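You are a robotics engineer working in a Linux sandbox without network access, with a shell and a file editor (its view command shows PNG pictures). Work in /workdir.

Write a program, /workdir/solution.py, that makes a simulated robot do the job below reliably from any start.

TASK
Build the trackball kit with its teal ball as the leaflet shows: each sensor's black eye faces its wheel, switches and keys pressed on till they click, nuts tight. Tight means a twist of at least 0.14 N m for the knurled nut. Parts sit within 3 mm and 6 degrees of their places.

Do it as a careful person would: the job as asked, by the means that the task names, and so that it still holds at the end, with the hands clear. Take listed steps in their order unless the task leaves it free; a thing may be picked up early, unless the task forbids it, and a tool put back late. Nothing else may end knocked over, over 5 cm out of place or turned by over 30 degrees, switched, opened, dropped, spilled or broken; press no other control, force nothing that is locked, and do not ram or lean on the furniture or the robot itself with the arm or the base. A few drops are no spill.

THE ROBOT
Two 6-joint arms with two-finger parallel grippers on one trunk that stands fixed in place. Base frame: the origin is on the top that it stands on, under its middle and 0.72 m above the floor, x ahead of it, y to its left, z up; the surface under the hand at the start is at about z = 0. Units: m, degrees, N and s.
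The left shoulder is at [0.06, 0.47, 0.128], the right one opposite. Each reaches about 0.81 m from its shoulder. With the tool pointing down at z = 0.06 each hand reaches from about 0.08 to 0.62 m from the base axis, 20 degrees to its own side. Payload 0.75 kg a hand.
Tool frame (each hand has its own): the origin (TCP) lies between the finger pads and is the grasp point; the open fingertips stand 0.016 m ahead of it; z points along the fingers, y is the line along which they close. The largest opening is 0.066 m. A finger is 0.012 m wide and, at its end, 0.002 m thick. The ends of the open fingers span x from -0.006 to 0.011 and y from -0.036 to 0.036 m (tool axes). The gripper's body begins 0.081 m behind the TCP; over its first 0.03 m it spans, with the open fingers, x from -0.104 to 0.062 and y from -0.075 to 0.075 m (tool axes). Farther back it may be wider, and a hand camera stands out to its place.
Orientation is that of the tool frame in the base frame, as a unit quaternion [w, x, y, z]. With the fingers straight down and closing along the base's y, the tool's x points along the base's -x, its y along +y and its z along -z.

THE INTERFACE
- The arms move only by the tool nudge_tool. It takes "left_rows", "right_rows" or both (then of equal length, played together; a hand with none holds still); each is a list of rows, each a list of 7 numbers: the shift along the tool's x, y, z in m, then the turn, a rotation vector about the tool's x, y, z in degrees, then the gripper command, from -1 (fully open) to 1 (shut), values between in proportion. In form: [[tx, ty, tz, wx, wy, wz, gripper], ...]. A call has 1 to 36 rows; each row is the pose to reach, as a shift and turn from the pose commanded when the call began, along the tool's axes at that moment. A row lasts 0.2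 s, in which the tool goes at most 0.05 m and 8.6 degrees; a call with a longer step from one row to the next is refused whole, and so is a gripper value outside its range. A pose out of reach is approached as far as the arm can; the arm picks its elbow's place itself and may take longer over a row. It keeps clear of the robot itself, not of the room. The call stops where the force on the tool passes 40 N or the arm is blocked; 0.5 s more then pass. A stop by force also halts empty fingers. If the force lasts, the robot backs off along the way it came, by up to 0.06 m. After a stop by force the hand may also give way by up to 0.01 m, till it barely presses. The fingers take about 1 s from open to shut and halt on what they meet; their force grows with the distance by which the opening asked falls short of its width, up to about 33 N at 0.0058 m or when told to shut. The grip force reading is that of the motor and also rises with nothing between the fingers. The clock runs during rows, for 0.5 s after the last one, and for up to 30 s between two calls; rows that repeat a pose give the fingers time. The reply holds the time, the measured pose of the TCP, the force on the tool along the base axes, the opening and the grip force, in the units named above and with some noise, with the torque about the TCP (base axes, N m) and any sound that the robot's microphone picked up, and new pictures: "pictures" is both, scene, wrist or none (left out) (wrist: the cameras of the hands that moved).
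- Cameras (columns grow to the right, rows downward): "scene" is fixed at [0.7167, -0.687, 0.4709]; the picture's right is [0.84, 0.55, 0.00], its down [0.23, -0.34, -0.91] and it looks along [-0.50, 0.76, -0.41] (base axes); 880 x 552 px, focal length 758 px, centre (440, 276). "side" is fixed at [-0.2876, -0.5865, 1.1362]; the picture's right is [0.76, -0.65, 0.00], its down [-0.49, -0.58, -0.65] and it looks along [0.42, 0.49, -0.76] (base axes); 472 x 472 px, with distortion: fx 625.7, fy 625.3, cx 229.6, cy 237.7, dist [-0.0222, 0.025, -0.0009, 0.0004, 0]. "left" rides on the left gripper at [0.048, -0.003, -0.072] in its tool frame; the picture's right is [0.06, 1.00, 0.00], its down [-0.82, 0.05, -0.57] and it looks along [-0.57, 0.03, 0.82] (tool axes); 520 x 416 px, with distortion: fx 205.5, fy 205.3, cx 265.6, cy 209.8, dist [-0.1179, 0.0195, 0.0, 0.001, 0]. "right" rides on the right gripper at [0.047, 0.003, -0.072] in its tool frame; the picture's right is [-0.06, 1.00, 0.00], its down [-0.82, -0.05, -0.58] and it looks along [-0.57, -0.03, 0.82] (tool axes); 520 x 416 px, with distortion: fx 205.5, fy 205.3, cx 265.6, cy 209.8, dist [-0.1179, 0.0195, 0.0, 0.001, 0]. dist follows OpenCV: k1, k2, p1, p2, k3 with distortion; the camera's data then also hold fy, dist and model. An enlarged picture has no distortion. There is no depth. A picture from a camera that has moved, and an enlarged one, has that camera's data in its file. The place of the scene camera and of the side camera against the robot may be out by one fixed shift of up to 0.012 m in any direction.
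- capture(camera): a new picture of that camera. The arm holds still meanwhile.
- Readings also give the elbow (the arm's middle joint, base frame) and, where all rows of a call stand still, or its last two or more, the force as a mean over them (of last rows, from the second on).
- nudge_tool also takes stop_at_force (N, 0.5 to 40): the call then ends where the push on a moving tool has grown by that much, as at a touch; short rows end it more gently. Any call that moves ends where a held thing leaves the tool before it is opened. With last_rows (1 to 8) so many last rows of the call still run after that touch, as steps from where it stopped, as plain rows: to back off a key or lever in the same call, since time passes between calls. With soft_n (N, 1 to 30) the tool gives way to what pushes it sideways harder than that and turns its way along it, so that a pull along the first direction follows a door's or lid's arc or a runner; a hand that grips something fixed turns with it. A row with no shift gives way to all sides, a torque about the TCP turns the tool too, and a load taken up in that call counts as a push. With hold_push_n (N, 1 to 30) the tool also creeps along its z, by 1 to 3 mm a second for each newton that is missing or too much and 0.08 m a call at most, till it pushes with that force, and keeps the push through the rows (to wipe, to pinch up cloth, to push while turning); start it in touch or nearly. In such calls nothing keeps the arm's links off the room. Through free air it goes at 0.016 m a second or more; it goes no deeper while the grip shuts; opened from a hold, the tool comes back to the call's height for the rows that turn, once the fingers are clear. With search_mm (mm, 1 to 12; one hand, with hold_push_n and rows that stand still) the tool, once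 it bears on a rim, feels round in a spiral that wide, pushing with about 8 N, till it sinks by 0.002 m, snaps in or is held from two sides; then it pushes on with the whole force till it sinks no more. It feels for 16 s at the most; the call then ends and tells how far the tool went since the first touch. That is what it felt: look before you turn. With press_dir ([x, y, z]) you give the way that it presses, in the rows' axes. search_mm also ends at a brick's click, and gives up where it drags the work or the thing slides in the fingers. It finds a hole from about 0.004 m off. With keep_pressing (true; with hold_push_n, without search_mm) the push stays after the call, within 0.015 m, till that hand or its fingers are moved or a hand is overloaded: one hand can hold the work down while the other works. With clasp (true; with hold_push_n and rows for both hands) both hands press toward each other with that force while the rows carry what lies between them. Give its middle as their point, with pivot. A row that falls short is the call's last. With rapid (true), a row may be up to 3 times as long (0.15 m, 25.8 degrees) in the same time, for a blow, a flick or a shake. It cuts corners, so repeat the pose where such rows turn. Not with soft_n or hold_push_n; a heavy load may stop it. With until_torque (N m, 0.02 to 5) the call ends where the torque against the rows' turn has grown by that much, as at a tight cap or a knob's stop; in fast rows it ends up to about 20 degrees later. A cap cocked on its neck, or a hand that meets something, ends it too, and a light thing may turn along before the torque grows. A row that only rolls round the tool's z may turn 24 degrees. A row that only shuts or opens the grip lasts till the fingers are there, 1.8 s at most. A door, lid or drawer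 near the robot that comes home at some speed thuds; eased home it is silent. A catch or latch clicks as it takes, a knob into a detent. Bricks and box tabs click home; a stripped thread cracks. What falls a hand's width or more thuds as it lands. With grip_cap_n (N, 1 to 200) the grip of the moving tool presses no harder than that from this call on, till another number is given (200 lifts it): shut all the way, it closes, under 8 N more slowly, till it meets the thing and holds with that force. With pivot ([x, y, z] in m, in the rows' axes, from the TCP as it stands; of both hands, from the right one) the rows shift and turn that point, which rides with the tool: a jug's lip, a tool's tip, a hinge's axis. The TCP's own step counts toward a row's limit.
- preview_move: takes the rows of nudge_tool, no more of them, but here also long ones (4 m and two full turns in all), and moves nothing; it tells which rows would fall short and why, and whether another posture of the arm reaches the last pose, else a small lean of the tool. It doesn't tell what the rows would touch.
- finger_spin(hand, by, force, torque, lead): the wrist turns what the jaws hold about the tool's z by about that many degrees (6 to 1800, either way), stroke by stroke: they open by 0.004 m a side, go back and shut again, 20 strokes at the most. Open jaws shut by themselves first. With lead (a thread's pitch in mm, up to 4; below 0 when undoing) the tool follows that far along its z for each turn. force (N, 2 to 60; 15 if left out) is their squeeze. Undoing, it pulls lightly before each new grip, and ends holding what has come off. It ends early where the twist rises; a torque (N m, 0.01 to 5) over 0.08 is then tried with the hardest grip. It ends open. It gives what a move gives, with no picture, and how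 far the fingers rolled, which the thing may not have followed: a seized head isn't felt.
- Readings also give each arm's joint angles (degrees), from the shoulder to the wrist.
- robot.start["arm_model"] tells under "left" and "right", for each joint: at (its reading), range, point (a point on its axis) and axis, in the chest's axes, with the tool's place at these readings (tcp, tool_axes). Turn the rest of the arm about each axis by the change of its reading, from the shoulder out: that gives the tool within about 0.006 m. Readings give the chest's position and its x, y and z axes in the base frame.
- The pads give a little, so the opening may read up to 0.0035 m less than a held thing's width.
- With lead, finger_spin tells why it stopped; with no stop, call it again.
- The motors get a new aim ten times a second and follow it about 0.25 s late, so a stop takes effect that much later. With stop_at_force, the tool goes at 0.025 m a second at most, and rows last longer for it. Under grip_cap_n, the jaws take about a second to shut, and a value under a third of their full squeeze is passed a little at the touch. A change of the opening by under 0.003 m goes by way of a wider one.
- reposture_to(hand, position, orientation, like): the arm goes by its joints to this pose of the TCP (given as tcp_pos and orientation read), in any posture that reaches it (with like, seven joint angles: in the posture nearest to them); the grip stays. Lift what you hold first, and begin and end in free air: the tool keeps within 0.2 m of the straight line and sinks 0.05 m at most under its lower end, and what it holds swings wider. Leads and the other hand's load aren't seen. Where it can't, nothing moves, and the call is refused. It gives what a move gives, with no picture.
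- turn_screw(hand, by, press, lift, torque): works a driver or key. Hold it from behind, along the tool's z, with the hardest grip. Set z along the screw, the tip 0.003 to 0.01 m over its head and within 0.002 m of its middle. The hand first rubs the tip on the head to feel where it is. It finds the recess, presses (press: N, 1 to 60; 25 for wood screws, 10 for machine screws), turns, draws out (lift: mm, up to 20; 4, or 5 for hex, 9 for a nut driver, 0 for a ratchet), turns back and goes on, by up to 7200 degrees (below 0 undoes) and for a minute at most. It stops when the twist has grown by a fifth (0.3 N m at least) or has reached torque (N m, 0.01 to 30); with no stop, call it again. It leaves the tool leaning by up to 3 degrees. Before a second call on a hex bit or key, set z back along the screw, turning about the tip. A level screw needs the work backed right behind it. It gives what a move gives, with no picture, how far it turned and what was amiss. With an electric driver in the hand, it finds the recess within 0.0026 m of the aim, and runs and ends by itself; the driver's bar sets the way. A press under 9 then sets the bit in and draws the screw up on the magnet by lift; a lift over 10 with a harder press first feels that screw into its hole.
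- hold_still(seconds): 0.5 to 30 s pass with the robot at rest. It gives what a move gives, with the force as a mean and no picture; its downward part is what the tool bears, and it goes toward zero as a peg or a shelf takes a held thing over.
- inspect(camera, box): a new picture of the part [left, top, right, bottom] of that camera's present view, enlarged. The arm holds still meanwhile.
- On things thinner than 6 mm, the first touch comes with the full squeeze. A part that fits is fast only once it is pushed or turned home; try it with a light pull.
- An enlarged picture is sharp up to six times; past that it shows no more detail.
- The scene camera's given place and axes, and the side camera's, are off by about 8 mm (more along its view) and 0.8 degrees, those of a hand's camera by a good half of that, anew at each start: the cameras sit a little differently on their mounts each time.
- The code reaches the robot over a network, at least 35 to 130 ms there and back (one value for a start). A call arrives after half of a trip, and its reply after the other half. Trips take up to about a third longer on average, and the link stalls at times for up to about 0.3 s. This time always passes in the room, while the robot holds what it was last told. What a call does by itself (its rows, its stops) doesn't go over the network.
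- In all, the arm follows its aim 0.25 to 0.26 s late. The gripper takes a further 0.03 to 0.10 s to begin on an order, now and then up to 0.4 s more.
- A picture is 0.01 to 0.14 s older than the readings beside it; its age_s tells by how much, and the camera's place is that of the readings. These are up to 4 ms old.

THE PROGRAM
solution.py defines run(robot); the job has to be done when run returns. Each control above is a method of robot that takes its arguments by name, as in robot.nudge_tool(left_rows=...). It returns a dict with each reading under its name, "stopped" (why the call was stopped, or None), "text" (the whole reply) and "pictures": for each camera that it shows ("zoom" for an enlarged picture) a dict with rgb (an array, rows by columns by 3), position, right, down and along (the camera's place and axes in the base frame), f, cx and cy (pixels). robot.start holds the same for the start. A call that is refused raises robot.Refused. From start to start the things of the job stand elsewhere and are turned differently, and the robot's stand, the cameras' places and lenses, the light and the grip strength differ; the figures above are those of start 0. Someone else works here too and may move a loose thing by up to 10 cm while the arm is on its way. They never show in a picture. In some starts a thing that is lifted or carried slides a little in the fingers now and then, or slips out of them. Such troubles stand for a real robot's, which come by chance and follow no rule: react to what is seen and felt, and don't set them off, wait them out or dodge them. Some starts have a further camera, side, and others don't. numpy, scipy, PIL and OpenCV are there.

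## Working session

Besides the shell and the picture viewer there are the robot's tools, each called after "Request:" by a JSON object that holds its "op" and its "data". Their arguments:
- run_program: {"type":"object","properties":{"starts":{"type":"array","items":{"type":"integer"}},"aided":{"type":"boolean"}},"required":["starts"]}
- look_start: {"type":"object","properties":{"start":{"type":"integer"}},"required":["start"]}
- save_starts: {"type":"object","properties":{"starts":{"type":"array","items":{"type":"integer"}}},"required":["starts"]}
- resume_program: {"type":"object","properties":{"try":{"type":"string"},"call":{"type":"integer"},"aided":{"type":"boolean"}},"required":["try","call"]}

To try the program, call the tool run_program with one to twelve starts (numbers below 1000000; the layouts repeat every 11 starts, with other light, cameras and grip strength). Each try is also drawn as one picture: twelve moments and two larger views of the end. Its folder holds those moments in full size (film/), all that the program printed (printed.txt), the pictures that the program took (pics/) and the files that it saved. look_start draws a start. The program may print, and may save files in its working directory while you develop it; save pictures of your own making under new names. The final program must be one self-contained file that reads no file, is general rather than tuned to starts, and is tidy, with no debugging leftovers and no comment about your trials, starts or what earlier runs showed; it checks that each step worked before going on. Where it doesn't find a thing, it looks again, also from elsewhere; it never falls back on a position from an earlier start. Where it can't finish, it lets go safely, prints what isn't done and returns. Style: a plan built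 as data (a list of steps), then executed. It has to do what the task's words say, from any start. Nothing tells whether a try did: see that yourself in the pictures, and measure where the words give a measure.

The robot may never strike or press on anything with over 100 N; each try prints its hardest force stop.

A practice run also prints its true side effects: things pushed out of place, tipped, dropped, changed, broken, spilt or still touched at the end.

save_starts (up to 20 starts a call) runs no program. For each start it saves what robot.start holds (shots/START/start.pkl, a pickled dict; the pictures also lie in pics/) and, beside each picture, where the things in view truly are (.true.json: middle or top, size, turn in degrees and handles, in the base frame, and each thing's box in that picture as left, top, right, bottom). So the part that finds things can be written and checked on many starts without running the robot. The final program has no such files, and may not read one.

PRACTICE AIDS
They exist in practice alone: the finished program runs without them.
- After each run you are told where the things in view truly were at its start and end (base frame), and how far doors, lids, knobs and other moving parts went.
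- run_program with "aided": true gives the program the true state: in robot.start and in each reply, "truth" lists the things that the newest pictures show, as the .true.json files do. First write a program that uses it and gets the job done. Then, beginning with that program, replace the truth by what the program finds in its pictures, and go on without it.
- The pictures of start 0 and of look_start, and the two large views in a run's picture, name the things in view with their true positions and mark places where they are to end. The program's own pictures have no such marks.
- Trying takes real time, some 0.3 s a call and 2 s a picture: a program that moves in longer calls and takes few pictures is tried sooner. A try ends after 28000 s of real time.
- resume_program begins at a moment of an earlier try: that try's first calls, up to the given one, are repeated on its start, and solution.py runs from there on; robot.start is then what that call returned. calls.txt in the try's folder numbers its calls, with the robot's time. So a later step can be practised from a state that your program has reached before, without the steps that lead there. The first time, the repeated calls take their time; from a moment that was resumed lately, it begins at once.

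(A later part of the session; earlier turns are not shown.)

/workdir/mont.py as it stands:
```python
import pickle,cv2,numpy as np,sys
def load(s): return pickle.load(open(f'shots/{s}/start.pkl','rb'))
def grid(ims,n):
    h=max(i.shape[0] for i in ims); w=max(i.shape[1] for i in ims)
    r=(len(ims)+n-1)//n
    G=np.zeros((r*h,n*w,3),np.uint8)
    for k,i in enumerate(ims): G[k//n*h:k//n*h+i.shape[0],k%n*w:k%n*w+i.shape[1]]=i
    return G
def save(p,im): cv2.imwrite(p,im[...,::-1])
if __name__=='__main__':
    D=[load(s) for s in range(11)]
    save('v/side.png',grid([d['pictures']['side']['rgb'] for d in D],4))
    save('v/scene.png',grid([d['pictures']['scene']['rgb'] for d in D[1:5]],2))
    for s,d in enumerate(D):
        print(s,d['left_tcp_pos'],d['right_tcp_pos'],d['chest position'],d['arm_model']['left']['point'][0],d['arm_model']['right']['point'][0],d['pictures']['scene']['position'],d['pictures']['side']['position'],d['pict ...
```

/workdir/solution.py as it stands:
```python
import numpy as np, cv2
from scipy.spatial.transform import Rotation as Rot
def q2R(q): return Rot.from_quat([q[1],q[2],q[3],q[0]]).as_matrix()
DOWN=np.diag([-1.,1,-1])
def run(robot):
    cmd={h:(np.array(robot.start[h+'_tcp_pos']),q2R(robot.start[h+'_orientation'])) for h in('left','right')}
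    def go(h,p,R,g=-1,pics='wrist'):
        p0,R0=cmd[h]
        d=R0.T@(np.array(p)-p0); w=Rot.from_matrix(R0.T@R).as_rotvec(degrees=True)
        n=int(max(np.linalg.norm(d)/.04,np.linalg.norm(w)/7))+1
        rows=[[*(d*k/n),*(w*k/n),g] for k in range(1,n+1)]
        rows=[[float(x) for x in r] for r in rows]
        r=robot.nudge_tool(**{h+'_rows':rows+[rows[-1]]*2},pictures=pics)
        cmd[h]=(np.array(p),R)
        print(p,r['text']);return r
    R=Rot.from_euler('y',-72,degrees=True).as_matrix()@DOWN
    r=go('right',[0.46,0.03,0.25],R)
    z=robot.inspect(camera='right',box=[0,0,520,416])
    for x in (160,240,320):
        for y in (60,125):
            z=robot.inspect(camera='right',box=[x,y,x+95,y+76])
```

View /workdir/v/b.png

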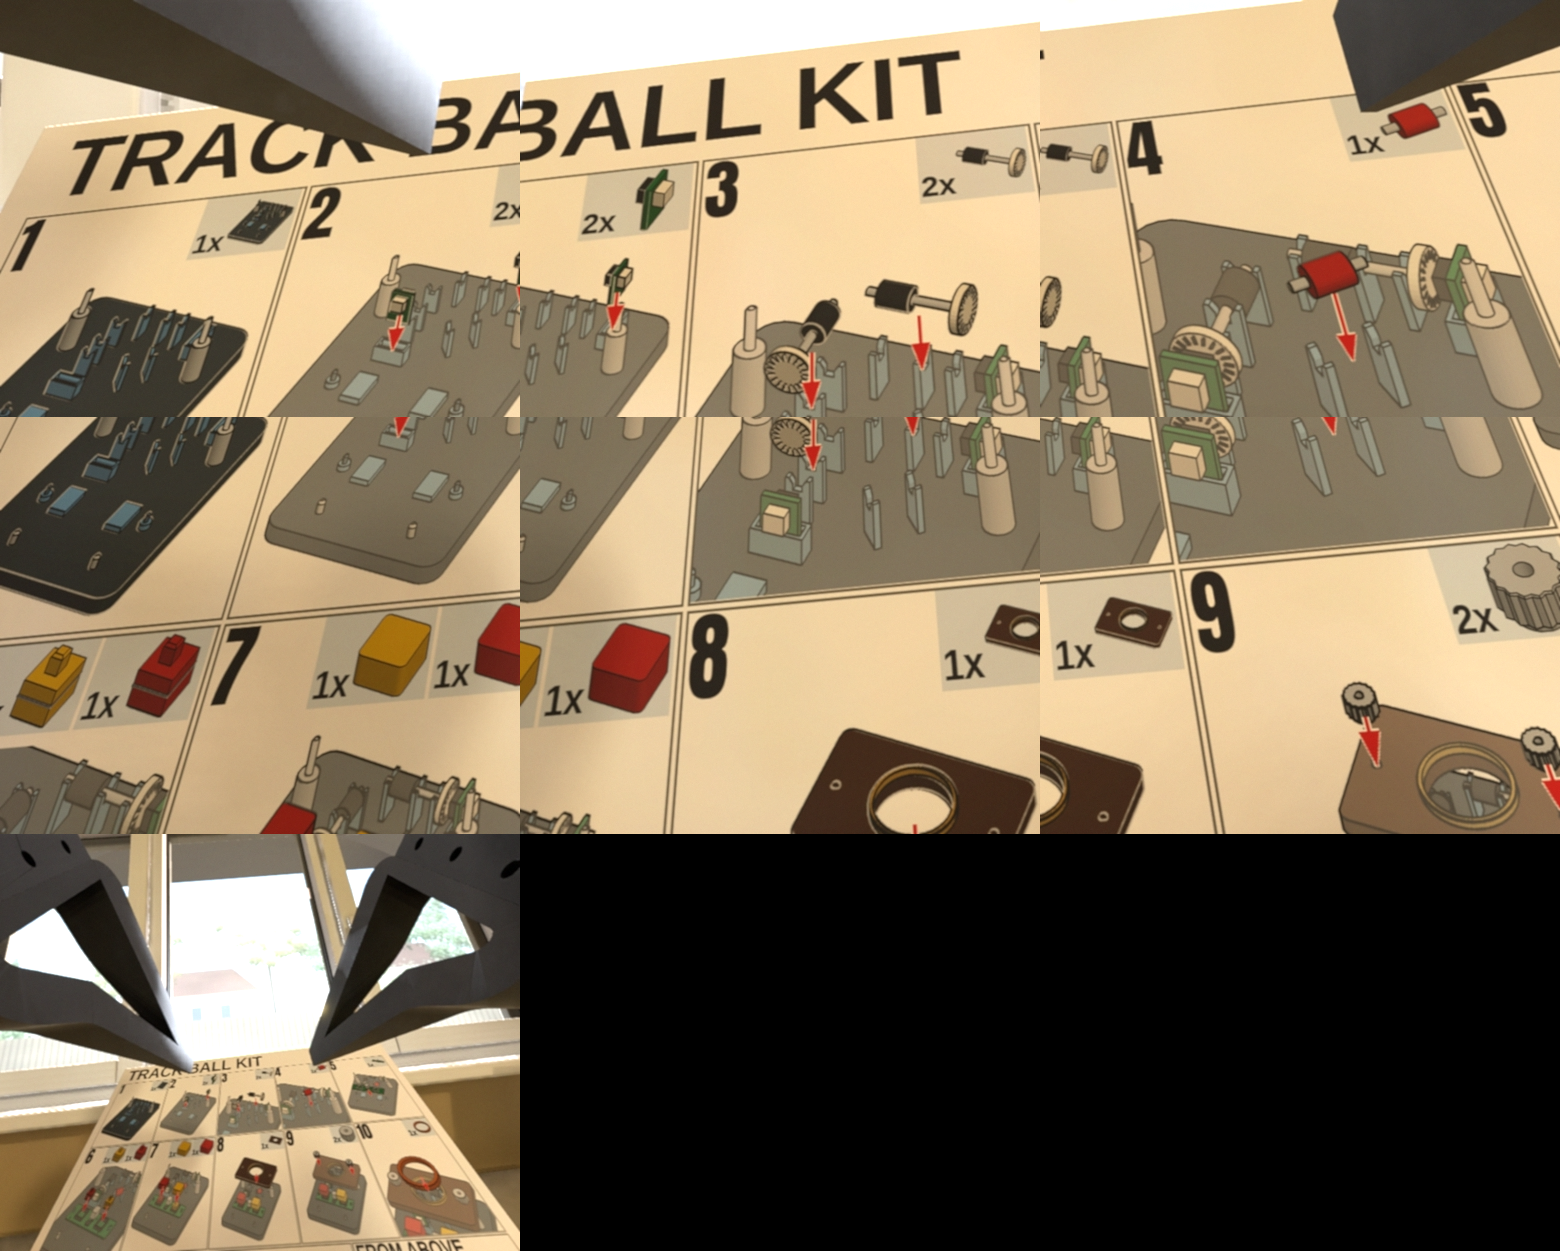

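```bash
cd /workdir; python -c "import torch" ; python -c "import numba"; python -c "import sklearn"; python -c "import matplotlib"; python -c "import mujoco"; which gcc g++ cc; python --version; pip list 2>/dev/null | head -40
mkdir -p dev; cat > dev/kin.py <<'E'
import numpy as np, cv2, pickle
from scipy.spatial.transform import Rotation as Rot
def q2R(q): return Rot.from_quat([q[1],q[2],q[3],q[0]]).as_matrix()
def rv(v): return Rot.from_rotvec(v).as_matrix()
def lg(R): return Rot.from_matrix(R).as_rotvec()
def Rz(d): return rv([0,0,np.radians(d)])
def Ry(d): return rv([0,np.radians(d),0])
def Rx(d): return rv([np.radians(d),0,0])
DOWN=np.diag([-1.,1,-1])
J=[0,1,3,4,5,6]
class Kin:
    def __init__(s,start,h):
        m=start['arm_model'][h]; c=np.array(start['chest position'])
        s.q0=np.radians(m['at'])[J]; s.lim=np.radians(m['range'])[J]
        s.P=np.array(m['point'])[J]+c; A=np.array(m['axis'])[J]; s.A=A/np.linalg.norm(A,axis=1)[:,None]
        s.t=np.array(m['tcp'])+c; s.R=q2R(start[h+'_orientation'])
    def fk(s,q):
        R=np.eye(3);t=np.zeros(3);P=[];A=[]
        for i in range(6):
            P.append(R@s.P[i]+t);A.append(R@s.A[i])
            Ri=cv2.Rodrigues(s.A[i]*(q[i]-s.q0[i]))[0]
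            t=t+R@(s.P[i]-Ri@s.P[i]);R=R@Ri
        return R@s.t+t,R@s.R,np.array(P),np.array(A)
    def ik(s,p,R,q=None):
        q=s.q0.copy() if q is None else q.copy()
        for it in range(60):
            pp,RR,P,A=s.fk(q)
            e=np.r_[p-pp,0.2*lg(R@RR.T)]
            if np.linalg.norm(e)<1e-4: return q
            Jm=np.vstack([np.cross(A,pp-P).T,0.2*A.T])
            d=np.linalg.solve(Jm.T@Jm+1e-4*np.eye(6),Jm.T@e)
            q=np.clip(q+d*min(1,.4/abs(d).max()),s.lim[:,0],s.lim[:,1])
        return None
E
python - <<'E'
import sys; sys.path.insert(0,'dev')
from kin import *
from mont import *
d=load(0);k=Kin(d,'right')
for z in (0.02,0.06,0.1,0.15,0.2):
    print('z',z)
    for x in np.arange(0.0,0.66,0.05):
        s=''
        for y in np.arange(0.3,-0.6,-0.02):
            q=k.ik(np.array([x,y,z]),DOWN)
            s+=('.' if q is None else '#') if abs(y)>1e-6 else ('|' if q is None else '0')
        print('%.2f'%x,s)
E
```

```text
Python 3.13.15
z 0.02
0.00 .........######0#######################......
0.05 .........######0########################.....
0.10 .........######0#############################
0.15 .........######0#############################
0.20 ..........#####0#############################
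0.25 ...........####0#############################
0.30 ............###0#############################
0.35 .............##0#############################
0.40 ..............#0#############################
0.45 ...............|#############################
0.50 ...............|...##########################
0.55 ...............|......#######################
0.60 ...............|..........###################
0.65 ...............|..................##########.
z 0.06
0.00 ..........#####0#######################......
0.05 .........######0#########################....
0.10 .........######0#############################
0.15 ..........#####0#############################
0.20 ..........#####0#############################
0.25 ...........####0#############################
0.30 ............###0#############################
0.35 .............##0#############################
0.40 ...............0#############################
0.45 ...............|.############################
0.50 ...............|...##########################
0.55 ...............|......#######################
0.60 ...............|...........##################
0.65 ...............|.....................####....
z 0.1
0.00 ..........#####0#######################......
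0.05 ..........#####0##########################...
0.10 ..........#####0#############################
0.15 ..........#####0#############################
0.20 ...........####0#############################
0.25 ............###0#############################
0.30 .............##0#############################
0.35 ..............#0#############################
0.40 ...............0#############################
0.45 ...............|.############################
0.50 ...............|....#########################
0.55 ...............|.......######################
0.60 ...............|............#################
0.65 ...............|.............................
z 0.15
0.00 ...........####0#######################......
0.05 ...........####0##########################...
0.10 ...........####0#############################
0.15 ...........####0#############################
0.20 ............###0#############################
0.25 ............###0#############################
0.30 .............##0#############################
0.35 ...............0#############################
0.40 ...............|#############################
0.45 ...............|...##########################
0.50 ...............|.....########################
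0.55 ...............|.........####################
0.60 ...............|...............##############
0.65 ...............|.............................
z 0.2
0.00 ............###0#######################......
0.05 ............###0#########################....
0.10 ............###0#############################
0.15 ............###0#############################
0.20 .............##0#############################
0.25 ..............#0#############################
0.30 ...............0#############################
0.35 ...............|#############################
0.40 ...............|..###########################
0.45 ...............|....#########################
0.50 ...............|.......######################
0.55 ...............|...........##################
0.60 ...............|.....................####....
0.65 ...............|.............................Traceback (most recent call last):
  File "<string>", line 1, in <module>
    import torch
ModuleNotFoundError: No module named 'torch'
Traceback (most recent call last):
  File "<string>", line 1, in <module>
    import numba
ModuleNotFoundError: No module named 'numba'
Traceback (most recent call last):
  File "<string>", line 1, in <module>
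    import sklearn
ModuleNotFoundError: No module named 'sklearn'
Traceback (most recent call last):
  File "<string>", line 1, in <module>
    import matplotlib
ModuleNotFoundError: No module named 'matplotlib'
which: no gcc in (/usr/local/sbin:/usr/local/bin:/usr/sbin:/usr/bin:/sbin:/bin)
which: no g++ in (/usr/local/sbin:/usr/local/bin:/usr/sbin:/usr/bin:/sbin:/bin)
which: no cc in (/usr/local/sbin:/usr/local/bin:/usr/sbin:/usr/bin:/sbin:/bin)
```

```bash
cd /workdir; cat > dev/exp0.py <<'E'
class Bot:
    def __init__(s,robot):
        s.robot=robot; s.r=robot.start; s.log=[]
        s.cmd={h:s.pose(h) for h in('left','right')}; s.g={'left':-1,'right':-1}
    def pose(s,h): return np.array(s.r[h+'_tcp_pos']),q2R(s.r[h+'_orientation'])
    def path(s,h,wps,hold=1,v=.04,w=7,**kw):
        p0,R0=s.cmd[h]; rows=[]; pa,Ra=p0,R0
        for p,R in wps:
            p=np.array(p,float); dw=lg(Ra.T@R)
            n=int(max(np.linalg.norm(p-pa)/v,np.degrees(np.linalg.norm(dw))/w))+1
            for k in range(1,n+1):
                rows.append([*(R0.T@(pa+(p-pa)*k/n-p0)),*np.degrees(lg(R0.T@Ra@rv(dw*k/n))),s.g[h]])
            pa,Ra=p,R
        rows=[[float(x) for x in r] for r in rows]
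        s.r=s.robot.nudge_tool(**{h+'_rows':rows+[rows[-1]]*hold},**kw)
        s.cmd[h]=(pa,Ra); return s.r
    def go(s,h,p,R,**kw): return s.path(h,[(p,R)],**kw)
    def err(s,h,tag=''):
        p,R=s.pose(h);pc,Rc=s.cmd[h]
        print(tag,'t',s.r['time'],'cmd',np.round(pc*1e3,1),'read',np.round(p*1e3,1),'err',np.round((p-pc)*1e3,1),np.round(np.degrees(lg(R@Rc.T)),2),'F',s.r[h+'_force'],s.r['stopped'])
    def zoom(s,h,box,tag=''):
        z=s.robot.inspect(camera=h,box=[int(b) for b in box])
        s.log.append(dict(tag=tag,h=h,box=box,pic=z['pictures']['zoom'],r={k:v for k,v in s.r.items() if k!='pictures'},truth=z.get('truth')))
    def cap(s,h,tag=''):
        z=s.robot.capture(camera=h)
        s.log.append(dict(tag=tag,h=h,box=None,pic=z['pictures'][h],r={k:v for k,v in s.r.items() if k!='pictures'},truth=z.get('truth')))
        return z
    def dump(s): pickle.dump(s.log,open('log.pkl','wb'))
E
cat > dev/e1.py <<'E'
def run(robot):
    b=Bot(robot);h='right'
    p=np.array([0.3,0.0,0.12])
    b.go(h,p,DOWN);b.err(h,'arrive')
    for i in range(3): b.go(h,p,DOWN,hold=0);b.err(h,'wait')
    for ax in range(3):
        for sg in (1,-1):
            for i in range(8):
                p=p.copy();p[ax]+=sg*0.001
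                b.go(h,p,DOWN,hold=0);b.err(h,f'ax{ax}')
    for ax in range(3):
        for a in (1,2,3,2,1,0,-1,0):
            b.go(h,p,rv(np.radians(a)*np.eye(3)[ax])@DOWN,hold=0);b.err(h,f'rot{ax} {a}')
    rng=np.random.default_rng(0)
    for i in range(6):
        d=rng.normal(size=3);d*=.02/np.linalg.norm(d)
        b.go(h,p+d,DOWN,hold=0)
        b.go(h,p,DOWN,hold=0,v=.04 if i<3 else .004);b.err(h,f'from {np.round(d*1e3)}')
    z=b.cap(h);print(list(z),z['text'])
E
cat dev/kin.py dev/exp0.py dev/e1.py > solution.py
```

```text
(no output)
```

Request:
{"op": "run_program", "data": {"starts": [0,12], "aided": true}}

```text
start 0: the program ran to its end; ended at 78 s after 89 calls; force stops 0; side effects: none; picture: runs/007_start0/film.png
truly, at the start (base frame, m): trackball base middle [0.285, 0.037, 0.036], turned -89.0 degrees; slotted roller middle [0.225, 0.332, 0.032], turned -93.0 degrees; slotted roller middle [0.265, 0.33, 0.032], turned -93.0 degrees; idler roller middle [0.305, 0.336, 0.032], turned -93.0 degrees; wheel sensor middle [0.267, -0.078, 0.015], turned -75.0 degrees; wheel sensor middle [0.157, 0.335, 0.015], turned 139.0 degrees; top plate middle [0.398, 0.288, 0.008], turned -90.0 degrees; thumb wheel ring middle [0.489, 0.485, 0.005], turned 52.0 degrees; resin ball middle [0.352, -0.102, 0.026], turned -174.0 degrees; switch board middle [0.353, -0.278, 0.007], turned -15.0 degrees; wrist rest middle [0.075, -0.152, 0.012], turned 176.0 degrees; knurled nut middle [0.147, 0.266, 0.008], turned -159.0 degrees; knurled nut middle [0.481, 0.348, 0.008], turned -83.0 degrees; key switch middle [0.244, -0.217, 0.011], turned -164.0 degrees; key switch middle [0.288, 0.147, 0.011], turned 128.0 degrees; key cap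 middle [0.344, 0.186, 0.008], turned -106.0 degrees
truly, at the end (base frame, m): trackball base middle [0.285, 0.037, 0.036], turned -89.0 degrees; slotted roller middle [0.225, 0.332, 0.032], turned -93.0 degrees; slotted roller middle [0.265, 0.33, 0.032], turned -93.0 degrees; idler roller middle [0.305, 0.336, 0.032], turned -93.0 degrees; wheel sensor middle [0.267, -0.078, 0.015], turned -75.0 degrees; wheel sensor middle [0.157, 0.335, 0.015], turned 139.0 degrees; top plate middle [0.398, 0.288, 0.008], turned -90.0 degrees; thumb wheel ring middle [0.489, 0.485, 0.005], turned 52.0 degrees; resin ball middle [0.352, -0.102, 0.026], turned -174.0 degrees; switch board middle [0.353, -0.278, 0.007], turned -15.0 degrees; wrist rest middle [0.075, -0.152, 0.012], turned 176.0 degrees; knurled nut middle [0.147, 0.266, 0.008], turned -159.0 degrees; knurled nut middle [0.481, 0.348, 0.008], turned -83.0 degrees; key switch middle [0.244, -0.217, 0.011], turned -164.0 degrees; key switch middle [0.288, 0.147, 0.011], turned 128.0 degrees; key cap middle [0.344, 0.186, 0.008], turned -106.0 degrees
 1.2] [ 0.34  0.18 -0.01] F [1.0, 1.2, 1.1] None
rot1 1 t 55.6 cmd [300.   0. 120.] read [ 3.028e+02 -1.000e-01  1.205e+02] err [ 2.8 -0.1  0.5] [0.12 0.15 0.11] F [4.3, 7.9, 3.4] None
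rot1 0 t 56.5 cmd [300.   0. 120.] read [302.3   0.5 116.4] err [ 2.3  0.5 -3.6] [-0.11  0.46  0.11] F [7.7, 12.1, 2.3] None
rot1 -1 t 57.3 cmd [300.   0. 120.] read [ 3.023e+02 -2.000e-01  1.125e+02] err [ 2.3 -0.2 -7.5] [-0.34  0.54  0.11] F [8.6, 15.9, 1.8] None
rot1 0 t 58.3 cmd [300.   0. 120.] read [299.5  -1.5 113.1] err [-0.5 -1.5 -6.9] [-0.92  0.23  0.11] F [-3.5, -5.6, -4.3] None
rot2 1 t 59.1 cmd [300.   0. 120.] read [298.7  -1.2 113.6] err [-1.3 -1.2 -6.4] [-0.69  0.45 -0.2 ] F [0.0, 0.2, -3.3] None
rot2 2 t 59.9 cmd [300.   0. 120.] read [299.   -0.7 115.4] err [-1.  -0.7 -4.6] [-0.81  0.44 -0.62] F [-4.7, -8.3, -3.4] None
rot2 3 t 60.8 cmd [300.   0. 120.] read [299.1  -0.6 115.6] err [-0.9 -0.6 -4.4] [-0.7   0.44 -0.36] F [-4.5, -7.9, -3.6] None
rot2 2 t 61.6 cmd [300.   0. 120.] read [299.2  -0.6 115.8] err [-0.8 -0.6 -4.2] [-0.7   0.45  0.41] F [0.7, -0.2, -2.3] None
rot2 1 t 62.5 cmd [300.   0. 120.] read [299.6  -0.6 115.9] err [-0.4 -0.6 -4.1] [-0.57  0.22  0.26] F [1.1, 0.4, -0.4] None
rot2 0 t 63.3 cmd [300.   0. 120.] read [300.3   0.5 116. ] err [ 0.3  0.5 -4. ] [-0.34  0.11  0.23] F [5.6, 9.4, 1.6] None
rot2 -1 t 64.2 cmd [300.   0. 120.] read [300.3   0.6 116.1] err [ 0.3  0.6 -3.9] [-0.23  0.12  0.43] F [4.1, 8.7, 0.7] None
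rot2 0 t 65.0 cmd [300.   0. 120.] read [300.2   0.4 116.2] err [ 0.2  0.4 -3.8] [-0.34  0.11 -0.46] F [-0.5, 0.9, -1.1] None
from [ 4. -4. 19.] t 66.7 cmd [300.   0. 120.] read [303.3  -0.5 118.4] err [ 3.3 -0.5 -1.6] [ 0.    0.   -0.11] F [6.0, 10.4, 2.1] None
from [  3. -16.  11.] t 68.4 cmd [300.   0. 120.] read [300.1  -2.4 120.8] err [ 0.1 -2.4  0.8] [-0.11  0.    0.  ] F [-6.7, -14.6, -3.3] None
from [15. 11. -8.] t 70.1 cmd [300.   0. 120.] read [303.    0.  112.4] err [ 3.   0.  -7.6] [-0.46  0.34  0.  ] F [8.2, 14.4, 2.3] None
from [-18.  -9.   1.] t 72.9 cmd [300.   0. 120.] read [296.9  -0.8 121.3] err [-3.1 -0.8  1.3] [ 0.    0.   -0.23] F [-7.7, -13.9, -3.2] None
from [-18.  -2.  -9.] t 75.5 cmd [300.   0. 120.] read [ 2.970e+02 -2.000e-01  1.216e+02] err [-3.  -0.2  1.6] [ 0.    0.   -0.23] F [-7.1, -13.4, -4.4] None
from [-15. -11.  -7.] t 78.2 cmd [300.   0. 120.] read [296.5  -0.6 121.6] err [-3.5 -0.6  1.6] [ 0.    0.   -0.23] F [-7.0, -14.5, -3.8] None
['stopped', 'text', 'taken', 'truth', 'pictures'] taken

start 12: the program ran to its end; ended at 72 s after 89 calls; force stops 0; side effects: none; picture: runs/007_start12/film.png
truly, at the start (base frame, m): trackball base middle [0.305, 0.0, 0.036], turned -90.0 degrees; slotted roller middle [0.237, 0.209, 0.032], turned -90.0 degrees; slotted roller middle [0.277, 0.209, 0.032], turned -90.0 degrees; idler roller middle [0.317, 0.218, 0.032], turned -90.0 degrees; wheel sensor middle [0.485, 0.217, 0.015], turned 40.0 degrees; wheel sensor middle [0.304, -0.205, 0.015], turned -85.0 degrees; top plate middle [0.495, 0.228, 0.008], turned 165.0 degrees; thumb wheel ring middle [0.438, 0.382, 0.005], turned 137.0 degrees; resin ball middle [0.406, -0.171, 0.033], turned -77.0 degrees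; switch board middle [0.058, -0.144, 0.007], turned 117.0 degrees; wrist rest middle [0.4, -0.361, 0.012], turned 120.0 degrees; knurled nut middle [0.093, -0.034, 0.008], turned -136.0 degrees; knurled nut middle [0.129, 0.234, 0.008], turned 99.0 degrees; key switch middle [0.368, 0.16, 0.011], turned 178.0 degrees; key switch middle [0.281, -0.135, 0.011], turned -155.0 degrees; key cap middle [0.146, 0.007, 0.008], turned -122.0 degrees
truly, at the end (base frame, m): trackball base middle [0.305, 0.0, 0.036], turned -90.0 degrees; slotted roller middle [0.237, 0.209, 0.032], turned -90.0 degrees; slotted roller middle [0.277, 0.209, 0.032], turned -90.0 degrees; idler roller middle [0.317, 0.218, 0.032], turned -90.0 degrees; wheel sensor middle [0.485, 0.217, 0.015], turned 40.0 degrees; wheel sensor middle [0.304, -0.205, 0.015], turned -85.0 degrees; top plate middle [0.495, 0.228, 0.008], turned 165.0 degrees; thumb wheel ring middle [0.438, 0.382, 0.005], turned 137.0 degrees; resin ball middle [0.406, -0.171, 0.033], turned -77.0 degrees; switch board middle [0.058, -0.144, 0.007], turned 117.0 degrees; wrist rest middle [0.4, -0.361, 0.012], turned 120.0 degrees; knurled nut middle [0.093, -0.034, 0.008], turned -136.0 degrees; knurled nut middle [0.129, 0.234, 0.008], turned 99.0 degrees; key switch middle [0.368, 0.16, 0.011], turned 178.0 degrees; key switch middle [0.281, -0.135, 0.011], turned -155.0 degrees; key cap middle [0.146, 0.007, 0.008], turned -122.0 degrees
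r [-2.3  1.2  1.6] [0.35 0.18 0.22] F [2.0, 5.0, 2.0] None
rot1 1 t 51.2 cmd [300.   0. 120.] read [3.008e+02 3.000e-01 1.188e+02] err [ 0.8  0.3 -1.2] [0.35 0.38 0.34] F [4.2, 8.3, 2.9] None
rot1 0 t 51.9 cmd [300.   0. 120.] read [302.7  -0.4 117.5] err [ 2.7 -0.4 -2.5] [-0.11  0.46  0.11] F [6.0, 9.6, 1.8] None
rot1 -1 t 52.7 cmd [300.   0. 120.] read [301.8  -1.1 112. ] err [ 1.8 -1.1 -8. ] [-0.23  0.66 -0.  ] F [7.5, 14.4, 0.9] None
rot1 0 t 53.5 cmd [300.   0. 120.] read [299.8  -2.1 113.6] err [-0.2 -2.1 -6.4] [-0.69  0.34  0.  ] F [-2.3, -4.1, -3.3] None
rot2 1 t 54.2 cmd [300.   0. 120.] read [299.5  -2.3 114.9] err [-0.5 -2.3 -5.1] [-0.69  0.34 -0.31] F [-0.9, -2.1, -2.5] None
rot2 2 t 55.0 cmd [300.   0. 120.] read [299.4  -1.6 115.9] err [-0.6 -1.6 -4.1] [-0.58  0.33 -0.28] F [-3.2, -7.1, -3.4] None
rot2 3 t 55.8 cmd [300.   0. 120.] read [299.4  -1.3 116.4] err [-0.6 -1.3 -3.6] [-0.58  0.44 -0.36] F [-3.3, -4.6, -1.5] None
rot2 2 t 56.6 cmd [300.   0. 120.] read [299.2  -1.2 116.5] err [-0.8 -1.2 -3.5] [-0.35  0.45  0.41] F [-1.6, -4.9, -1.5] None
rot2 1 t 57.3 cmd [300.   0. 120.] read [299.3  -0.7 116.6] err [-0.7 -0.7 -3.4] [-0.35  0.34  0.72] F [1.2, 0.8, 0.0] None
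rot2 0 t 58.1 cmd [300.   0. 120.] read [2.999e+02 2.000e-01 1.165e+02] err [-0.1  0.2 -3.5] [-0.11  0.34  0.34] F [2.7, 5.1, 0.0] None
rot2 -1 t 58.9 cmd [300.   0. 120.] read [3.004e+02 2.000e-01 1.165e+02] err [ 0.4  0.2 -3.5] [-0.11  0.23  0.54] F [4.8, 10.4, 1.6] None
rot2 0 t 59.6 cmd [300.   0. 120.] read [300.7  -0.4 116.8] err [ 0.7 -0.4 -3.2] [-0.11  0.   -0.34] F [3.6, 5.7, 1.2] None
from [ 4. -4. 19.] t 61.3 cmd [300.   0. 120.] read [301.8   0.  119.3] err [ 1.8  0.  -0.7] [0.11 0.   0.23] F [3.9, 7.0, 1.6] None
from [  3. -16.  11.] t 62.9 cmd [300.   0. 120.] read [301.8  -3.9 121.4] err [ 1.8 -3.9  1.4] [0.23 0.   0.11] F [-6.4, -12.8, -2.6] None
from [15. 11. -8.] t 64.4 cmd [300.   0. 120.] read [304.6  -1.5 111.7] err [ 4.6 -1.5 -8.3] [-0.46  0.34  0.  ] F [7.4, 13.7, 0.8] None
from [-18.  -9.   1.] t 66.9 cmd [300.   0. 120.] read [ 2.960e+02 -1.000e-01  1.218e+02] err [-4.  -0.1  1.8] [0.23 0.   0.23] F [-6.4, -11.6, -2.5] None
from [-18.  -2.  -9.] t 69.2 cmd [300.   0. 120.] read [295.8   0.  121.8] err [-4.2  0.   1.8] [0.23 0.   0.23] F [-6.8, -11.6, -2.3] None
from [-15. -11.  -7.] t 71.8 cmd [300.   0. 120.] read [296.3  -1.  122.5] err [-3.7 -1.   2.5] [0.23 0.   0.23] F [-5.9, -12.1, -2.0] None
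['stopped', 'text', 'taken', 'truth', 'pictures'] taken
```

```bash
cd /workdir; cat runs/007_start0/printed.txt
```

```text
arrive t 1.4 cmd [300.   0. 120.] read [300.8   1.2 127.1] err [0.8 1.2 7.1] [ 1.03 -0.34  0.23] F [1.5, 2.0, 3.7] None
wait t 2.3 cmd [300.   0. 120.] read [300.8   1.2 126.9] err [0.8 1.2 6.9] [ 1.03 -0.34  0.23] F [1.3, 1.7, 4.3] None
wait t 3.1 cmd [300.   0. 120.] read [300.7   1.1 126.6] err [0.7 1.1 6.6] [ 0.92 -0.34  0.23] F [0.6, 0.9, 2.8] None
wait t 4.0 cmd [300.   0. 120.] read [300.7   0.9 126.2] err [0.7 0.9 6.2] [ 0.92 -0.34  0.23] F [0.1, 0.7, 3.0] None
ax0 t 4.8 cmd [301.   0. 120.] read [300.9   1.  125.2] err [-0.1  1.   5.2] [ 0.8  -0.23  0.23] F [-2.2, -4.3, 0.8] None
ax0 t 5.7 cmd [302.   0. 120.] read [300.9   1.  125.1] err [-1.1  1.   5.1] [ 0.8  -0.23  0.23] F [-2.9, -3.7, 0.6] None
ax0 t 6.5 cmd [303.   0. 120.] read [300.7   1.  123.8] err [-2.3  1.   3.8] [ 0.69 -0.23  0.11] F [-3.2, -5.1, -0.2] None
ax0 t 7.4 cmd [304.   0. 120.] read [301.6   0.7 123. ] err [-2.4  0.7  3. ] [ 0.57 -0.11  0.11] F [-6.0, -10.8, -3.1] None
ax0 t 8.2 cmd [305.   0. 120.] read [302.4  -0.  121.5] err [-2.6 -0.   1.5] [0.34 0.   0.  ] F [-7.9, -13.6, -3.8] None
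ax0 t 9.0 cmd [306.   0. 120.] read [ 3.032e+02 -2.000e-01  1.213e+02] err [-2.8 -0.2  1.3] [ 0.34  0.   -0.11] F [-7.2, -11.5, -2.3] None
ax0 t 9.9 cmd [307.   0. 120.] read [3.035e+02 1.000e-01 1.210e+02] err [-3.5  0.1  1. ] [ 0.34  0.   -0.11] F [-7.6, -13.4, -3.7] None
ax0 t 10.8 cmd [308.   0. 120.] read [ 3.051e+02 -1.000e-01  1.221e+02] err [-2.9 -0.1  2.1] [ 0.34  0.   -0.11] F [-8.6, -15.4, -3.5] None
ax0 t 11.6 cmd [307.   0. 120.] read [305.2   0.  122.1] err [-1.8  0.   2.1] [ 0.34  0.   -0.11] F [-5.1, -7.3, -0.6] None
ax0 t 12.4 cmd [306.   0. 120.] read [305.3   0.  122. ] err [-0.7  0.   2. ] [ 0.34  0.   -0.11] F [-2.1, -3.7, -0.4] None
ax0 t 13.3 cmd [305.   0. 120.] read [3.054e+02 2.000e-01 1.220e+02] err [0.4 0.2 2. ] [ 0.34  0.   -0.11] F [0.2, -1.7, 0.7] None
ax0 t 14.2 cmd [304.   0. 120.] read [305.3   0.5 121.9] err [1.3 0.5 1.9] [ 0.46 -0.11 -0.11] F [2.3, 3.4, 2.8] None
ax0 t 15.0 cmd [303.   0. 120.] read [305.4   0.5 121.2] err [2.4 0.5 1.2] [ 0.46 -0.11 -0.11] F [4.9, 8.2, 2.1] None
ax0 t 15.8 cmd [302.   0. 120.] read [304.7   0.4 120.7] err [2.7 0.4 0.7] [0.34 0.   0.  ] F [5.1, 7.7, 2.7] None
ax0 t 16.7 cmd [301.   0. 120.] read [3.034e+02 3.000e-01 1.191e+02] err [ 2.4  0.3 -0.9] [ 0.34  0.   -0.11] F [6.3, 10.0, 2.8] None
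ax0 t 17.5 cmd [300.   0. 120.] read [3.027e+02 1.000e-01 1.177e+02] err [ 2.7  0.1 -2.3] [0.11 0.11 0.  ] F [6.7, 10.7, 2.6] None
ax1 t 18.4 cmd [300.   1. 120.] read [301.6   0.4 117.8] err [ 1.6 -0.6 -2.2] [0.11 0.11 0.  ] F [2.1, 3.5, 0.0] None
ax1 t 19.2 cmd [300.   2. 120.] read [301.2   0.5 117.9] err [ 1.2 -1.5 -2.1] [ 0.11  0.23 -0.11] F [-0.9, -5.0, -2.7] None
ax1 t 20.1 cmd [300.   3. 120.] read [3.008e+02 3.000e-01 1.181e+02] err [ 0.8 -2.7 -1.9] [ 0.    0.23 -0.11] F [-5.5, -10.6, -4.0] None
ax1 t 20.9 cmd [300.   4. 120.] read [301.3   1.2 120.5] err [ 1.3 -2.8  0.5] [ 0.23  0.11 -0.11] F [-6.2, -14.9, -3.7] None
ax1 t 21.8 cmd [300.   5. 120.] read [301.4   2.2 122. ] err [ 1.4 -2.8  2. ] [ 0.34  0.11 -0.11] F [-7.4, -15.5, -4.2] None
ax1 t 22.6 cmd [300.   6. 120.] read [301.7   3.1 120.9] err [ 1.7 -2.9  0.9] [ 0.23  0.11 -0.11] F [-7.3, -15.4, -2.9] None
ax1 t 23.5 cmd [300.   7. 120.] read [301.8   4.3 121.2] err [ 1.8 -2.7  1.2] [ 0.23  0.11 -0.11] F [-7.1, -14.5, -3.9] None
ax1 t 24.3 cmd [300.   8. 120.] read [301.8   5.3 121.7] err [ 1.8 -2.7  1.7] [ 0.23  0.11 -0.11] F [-7.9, -16.1, -4.1] None
ax1 t 25.2 cmd [300.   7. 120.] read [301.7   5.7 121.7] err [ 1.7 -1.3  1.7] [ 0.34  0.   -0.11] F [-0.4, -1.9, 1.4] None
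ax1 t 26.0 cmd [300.   6. 120.] read [301.6   6.1 121.5] err [1.6 0.1 1.5] [ 0.46  0.   -0.11] F [0.7, -0.2, 1.7] None
ax1 t 26.9 cmd [300.   5. 120.] read [301.5   6.1 120.5] err [1.5 1.1 0.5] [ 0.46  0.   -0.11] F [4.9, 9.3, 3.6] None
ax1 t 27.7 cmd [300.   4. 120.] read [301.2   5.5 119.4] err [ 1.2  1.5 -0.6] [ 0.23  0.11 -0.11] F [5.6, 10.9, 3.8] None
ax1 t 28.6 cmd [300.   3. 120.] read [300.7   4.5 116.3] err [ 0.7  1.5 -3.7] [ 0.    0.23 -0.11] F [6.7, 12.9, 2.4] None
ax1 t 29.4 cmd [300.   2. 120.] read [300.3   3.1 113.9] err [ 0.3  1.1 -6.1] [-0.34  0.34 -0.11] F [8.1, 15.7, 1.3] None
ax1 t 30.2 cmd [300.   1. 120.] read [299.9   2.8 112.6] err [-0.1  1.8 -7.4] [-0.46  0.34 -0.11] F [7.4, 15.7, 2.2] None
ax1 t 31.1 cmd [300.   0. 120.] read [299.6   1.8 112.8] err [-0.4  1.8 -7.2] [-0.46  0.34 -0.11] F [8.3, 16.3, 1.9] None
ax2 t 31.9 cmd [300.   0. 121.] read [299.6   1.7 112.9] err [-0.4  1.7 -8.1] [-0.46  0.34 -0.11] F [5.8, 12.0, 0.4] None
ax2 t 32.8 cmd [300.   0. 122.] read [299.4   1.4 113. ] err [-0.6  1.4 -9. ] [-0.46  0.34 -0.11] F [4.1, 8.0, -1.3] None
ax2 t 33.6 cmd [300.   0. 123.] read [299.2   1.  113.1] err [-0.8  1.  -9.9] [-0.57  0.46 -0.11] F [4.3, 8.7, -1.6] None
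ax2 t 34.4 cmd [300.   0. 124.] read [298.9   0.6 114.3] err [-1.1  0.6 -9.7] [-0.57  0.46 -0.11] F [4.4, 8.2, -0.6] None
ax2 t 35.3 cmd [300.   0. 125.] read [ 2.986e+02 -2.000e-01  1.147e+02] err [ -1.4  -0.2 -10.3] [-0.8   0.57 -0.11] F [0.9, 2.6, -3.6] None
ax2 t 36.1 cmd [300.   0. 126.] read [298.6  -0.3 115. ] err [ -1.4  -0.3 -11. ] [-0.8   0.57 -0.11] F [0.7, 4.0, -3.7] None
ax2 t 37.0 cmd [300.   0. 127.] read [298.4  -0.7 116.3] err [ -1.6  -0.7 -10.7] [-0.92  0.69 -0.11] F [-1.4, -2.5, -4.0] None
ax2 t 37.8 cmd [300.   0. 128.] read [298.2  -1.1 116.6] err [ -1.8  -1.1 -11.4] [-1.03  0.69 -0.11] F [-0.9, -1.5, -5.7] None
ax2 t 38.6 cmd [300.   0. 127.] read [298.5  -1.1 117. ] err [ -1.5  -1.1 -10. ] [-1.03  0.69 -0.11] F [1.5, 2.7, -3.3] None
ax2 t 39.5 cmd [300.   0. 126.] read [298.7  -0.4 117.1] err [-1.3 -0.4 -8.9] [-0.69  0.57 -0.11] F [2.6, 6.5, -0.8] None
ax2 t 40.3 cmd [300.   0. 125.] read [298.8  -0.3 117.4] err [-1.2 -0.3 -7.6] [-0.69  0.46 -0.11] F [1.0, 1.6, -1.3] None
ax2 t 41.2 cmd [300.   0. 124.] read [2.990e+02 1.000e-01 1.176e+02] err [-1.   0.1 -6.4] [-0.57  0.46 -0.11] F [2.1, 4.7, -1.5] None
ax2 t 42.0 cmd [300.   0. 123.] read [299.5   0.9 117.7] err [-0.5  0.9 -5.3] [-0.23  0.34 -0.11] F [4.0, 8.6, 0.5] None
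ax2 t 42.9 cmd [300.   0. 122.] read [299.9   1.5 117.1] err [-0.1  1.5 -4.9] [-0.11  0.23 -0.11] F [6.5, 12.5, 2.3] None
ax2 t 43.8 cmd [300.   0. 121.] read [299.9   1.6 117.2] err [-0.1  1.6 -3.8] [-0.11  0.23 -0.11] F [5.2, 10.1, 1.4] None
ax2 t 44.6 cmd [300.   0. 120.] read [299.7   1.2 115.2] err [-0.3  1.2 -4.8] [-0.11  0.34 -0.11] F [7.2, 15.0, 2.2] None
rot0 1 t 45.5 cmd [300.   0. 120.] read [299.5   2.  112.9] err [-0.5  2.  -7.1] [-0.89  0.35 -0.23] F [7.5, 15.9, 1.2] None
rot0 2 t 46.3 cmd [300.   0. 120.] read [298.7   2.1 112.5] err [-1.3  2.1 -7.5] [-0.85  0.23 -0.23] F [7.5, 16.3, 1.2] None
rot0 3 t 47.1 cmd [300.   0. 120.] read [298.8   2.1 112.8] err [-1.2  2.1 -7.2] [-0.71  0.12 -0.23] F [7.7, 15.6, 2.6] None
rot0 2 t 48.0 cmd [300.   0. 120.] read [298.6  -1.  113.2] err [-1.4 -1.  -6.8] [-0.51  0.35 -0.22] F [-2.9, -5.3, -4.1] None
rot0 1 t 48.8 cmd [300.   0. 120.] read [299.6  -1.2 120. ] err [-0.4 -1.2  0. ] [ 0.26  0.12 -0.11] F [-6.5, -12.6, -3.2] None
rot0 0 t 49.7 cmd [300.   0. 120.] read [301.   -2.2 121.9] err [ 1.  -2.2  1.9] [ 0.23  0.   -0.11] F [-6.5, -15.3, -4.3] None
rot0 -1 t 50.5 cmd [300.   0. 120.] read [300.3  -2.2 122.2] err [ 0.3 -2.2  2.2] [ 0.2  -0.   -0.11] F [-6.8, -14.7, -2.5] None
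rot0 0 t 51.4 cmd [300.   0. 120.] read [301.7   1.2 119.8] err [ 1.7  1.2 -0.2] [ 0.11 -0.34 -0.11] F [5.3, 9.2, 1.8] None
rot1 1 t 52.2 cmd [300.   0. 120.] read [299.4   1.6 119.5] err [-0.6  1.6 -0.5] [ 0.23 -0.43 -0.12] F [-0.4, 2.2, 0.6] None
rot1 2 t 53.1 cmd [300.   0. 120.] read [298.1  -0.3 121.8] err [-1.9 -0.3  1.8] [-0.   -0.05 -0.23] F [-7.7, -14.8, -3.8] None
rot1 3 t 53.9 cmd [300.   0. 120.] read [ 2.978e+02 -2.000e-01  1.213e+02] err [-2.2 -0.2  1.3] [ 0.11 -0.14 -0.23] F [-8.1, -14.5, -3.0] None
rot1 2 t 54.8 cmd [300.   0. 120.] read [300.2   0.  121.2] err [0.2 0.  1.2] [ 0.34  0.18 -0.01] F [1.0, 1.2, 1.1] None
rot1 1 t 55.6 cmd [300.   0. 120.] read [ 3.028e+02 -1.000e-01  1.205e+02] err [ 2.8 -0.1  0.5] [0.12 0.15 0.11] F [4.3, 7.9, 3.4] None
rot1 0 t 56.5 cmd [300.   0. 120.] read [302.3   0.5 116.4] err [ 2.3  0.5 -3.6] [-0.11  0.46  0.11] F [7.7, 12.1, 2.3] None
rot1 -1 t 57.3 cmd [300.   0. 120.] read [ 3.023e+02 -2.000e-01  1.125e+02] err [ 2.3 -0.2 -7.5] [-0.34  0.54  0.11] F [8.6, 15.9, 1.8] None
rot1 0 t 58.3 cmd [300.   0. 120.] read [299.5  -1.5 113.1] err [-0.5 -1.5 -6.9] [-0.92  0.23  0.11] F [-3.5, -5.6, -4.3] None
rot2 1 t 59.1 cmd [300.   0. 120.] read [298.7  -1.2 113.6] err [-1.3 -1.2 -6.4] [-0.69  0.45 -0.2 ] F [0.0, 0.2, -3.3] None
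rot2 2 t 59.9 cmd [300.   0. 120.] read [299.   -0.7 115.4] err [-1.  -0.7 -4.6] [-0.81  0.44 -0.62] F [-4.7, -8.3, -3.4] None
rot2 3 t 60.8 cmd [300.   0. 120.] read [299.1  -0.6 115.6] err [-0.9 -0.6 -4.4] [-0.7   0.44 -0.36] F [-4.5, -7.9, -3.6] None
rot2 2 t 61.6 cmd [300.   0. 120.] read [299.2  -0.6 115.8] err [-0.8 -0.6 -4.2] [-0.7   0.45  0.41] F [0.7, -0.2, -2.3] None
rot2 1 t 62.5 cmd [300.   0. 120.] read [299.6  -0.6 115.9] err [-0.4 -0.6 -4.1] [-0.57  0.22  0.26] F [1.1, 0.4, -0.4] None
rot2 0 t 63.3 cmd [300.   0. 120.] read [300.3   0.5 116. ] err [ 0.3  0.5 -4. ] [-0.34  0.11  0.23] F [5.6, 9.4, 1.6] None
rot2 -1 t 64.2 cmd [300.   0. 120.] read [300.3   0.6 116.1] err [ 0.3  0.6 -3.9] [-0.23  0.12  0.43] F [4.1, 8.7, 0.7] None
rot2 0 t 65.0 cmd [300.   0. 120.] read [300.2   0.4 116.2] err [ 0.2  0.4 -3.8] [-0.34  0.11 -0.46] F [-0.5, 0.9, -1.1] None
from [ 4. -4. 19.] t 66.7 cmd [300.   0. 120.] read [303.3  -0.5 118.4] err [ 3.3 -0.5 -1.6] [ 0.    0.   -0.11] F [6.0, 10.4, 2.1] None
from [  3. -16.  11.] t 68.4 cmd [300.   0. 120.] read [300.1  -2.4 120.8] err [ 0.1 -2.4  0.8] [-0.11  0.    0.  ] F [-6.7, -14.6, -3.3] None
from [15. 11. -8.] t 70.1 cmd [300.   0. 120.] read [303.    0.  112.4] err [ 3.   0.  -7.6] [-0.46  0.34  0.  ] F [8.2, 14.4, 2.3] None
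from [-18.  -9.   1.] t 72.9 cmd [300.   0. 120.] read [296.9  -0.8 121.3] err [-3.1 -0.8  1.3] [ 0.    0.   -0.23] F [-7.7, -13.9, -3.2] None
from [-18.  -2.  -9.] t 75.5 cmd [300.   0. 120.] read [ 2.970e+02 -2.000e-01  1.216e+02] err [-3.  -0.2  1.6] [ 0.    0.   -0.23] F [-7.1, -13.4, -4.4] None
from [-15. -11.  -7.] t 78.2 cmd [300.   0. 120.] read [296.5  -0.6 121.6] err [-3.5 -0.6  1.6] [ 0.    0.   -0.23] F [-7.0, -14.5, -3.8] None
['stopped', 'text', 'taken', 'truth', 'pictures'] taken
```

```bash
cd /workdir; cat > dev/e2.py <<'E'
def run(robot):
    b=Bot(robot);H=('left','right');K={h:Kin(robot.start,h) for h in H}
    L=[]
    def jrows(seqs,tag):
        kw={}
        for h in H:
            p0,R0=b.cmd[h];rows=[]
            for q in seqs[h]:
                p,R=K[h].fk(q)[:2]
                rows.append([float(x) for x in [*(R0.T@(p-p0)),*np.degrees(lg(R0.T@R)),-1]])
            b.cmd[h]=(p,R);kw[h+'_rows']=rows
        b.r=robot.nudge_tool(**kw)
        L.append(dict(tag=tag,seq=seqs,r={k:v for k,v in b.r.items() if k not in('pictures','truth')}))
    for P in ({'left':[.3,.33,.15],'right':[.3,-.03,.15]},{'left':[.3,.05,.15],'right':[.2,-.25,.12]}):
        Q={h:K[h].ik(np.array(P[h]),DOWN) for h in H}
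        for h in ('right','left'): b.go(h,P[h],DOWN)
        sg=np.radians(np.array([1,1,-1,1,1,1]))
        def mv(a,tag): jrows({h:[Q[h]+sg*x for x in a] for h in H},tag)
        mv([0],'zero')
        mv([.5,1,1.5],'ramp');mv([1.5],'wait');mv([1.5]*10,'wait')
        for x in np.arange(1.25,-1.3,-.25): mv([x],'step')
        mv([-1.25],'wait')
        mv([1.25],'jump');mv([1.25],'wait')
        mv(np.linspace(1.25,-1.25,20),'slow')
        mv(np.linspace(-1.25,1.25,20),'slow')
        mv([a*(-1)**i for i,a in enumerate(np.linspace(1.2,0,13))],'dither')
        mv([-1.5],'jump')
        mv([-a*(-1)**i for i,a in enumerate(np.linspace(1.2,0,13))],'dither')
    pickle.dump((L,{k:v for k,v in robot.start.items() if k!='pictures'}),open('log.pkl','wb'))
E
cat dev/kin.py dev/exp0.py dev/e2.py > solution.py
```

```text
(no output)
```

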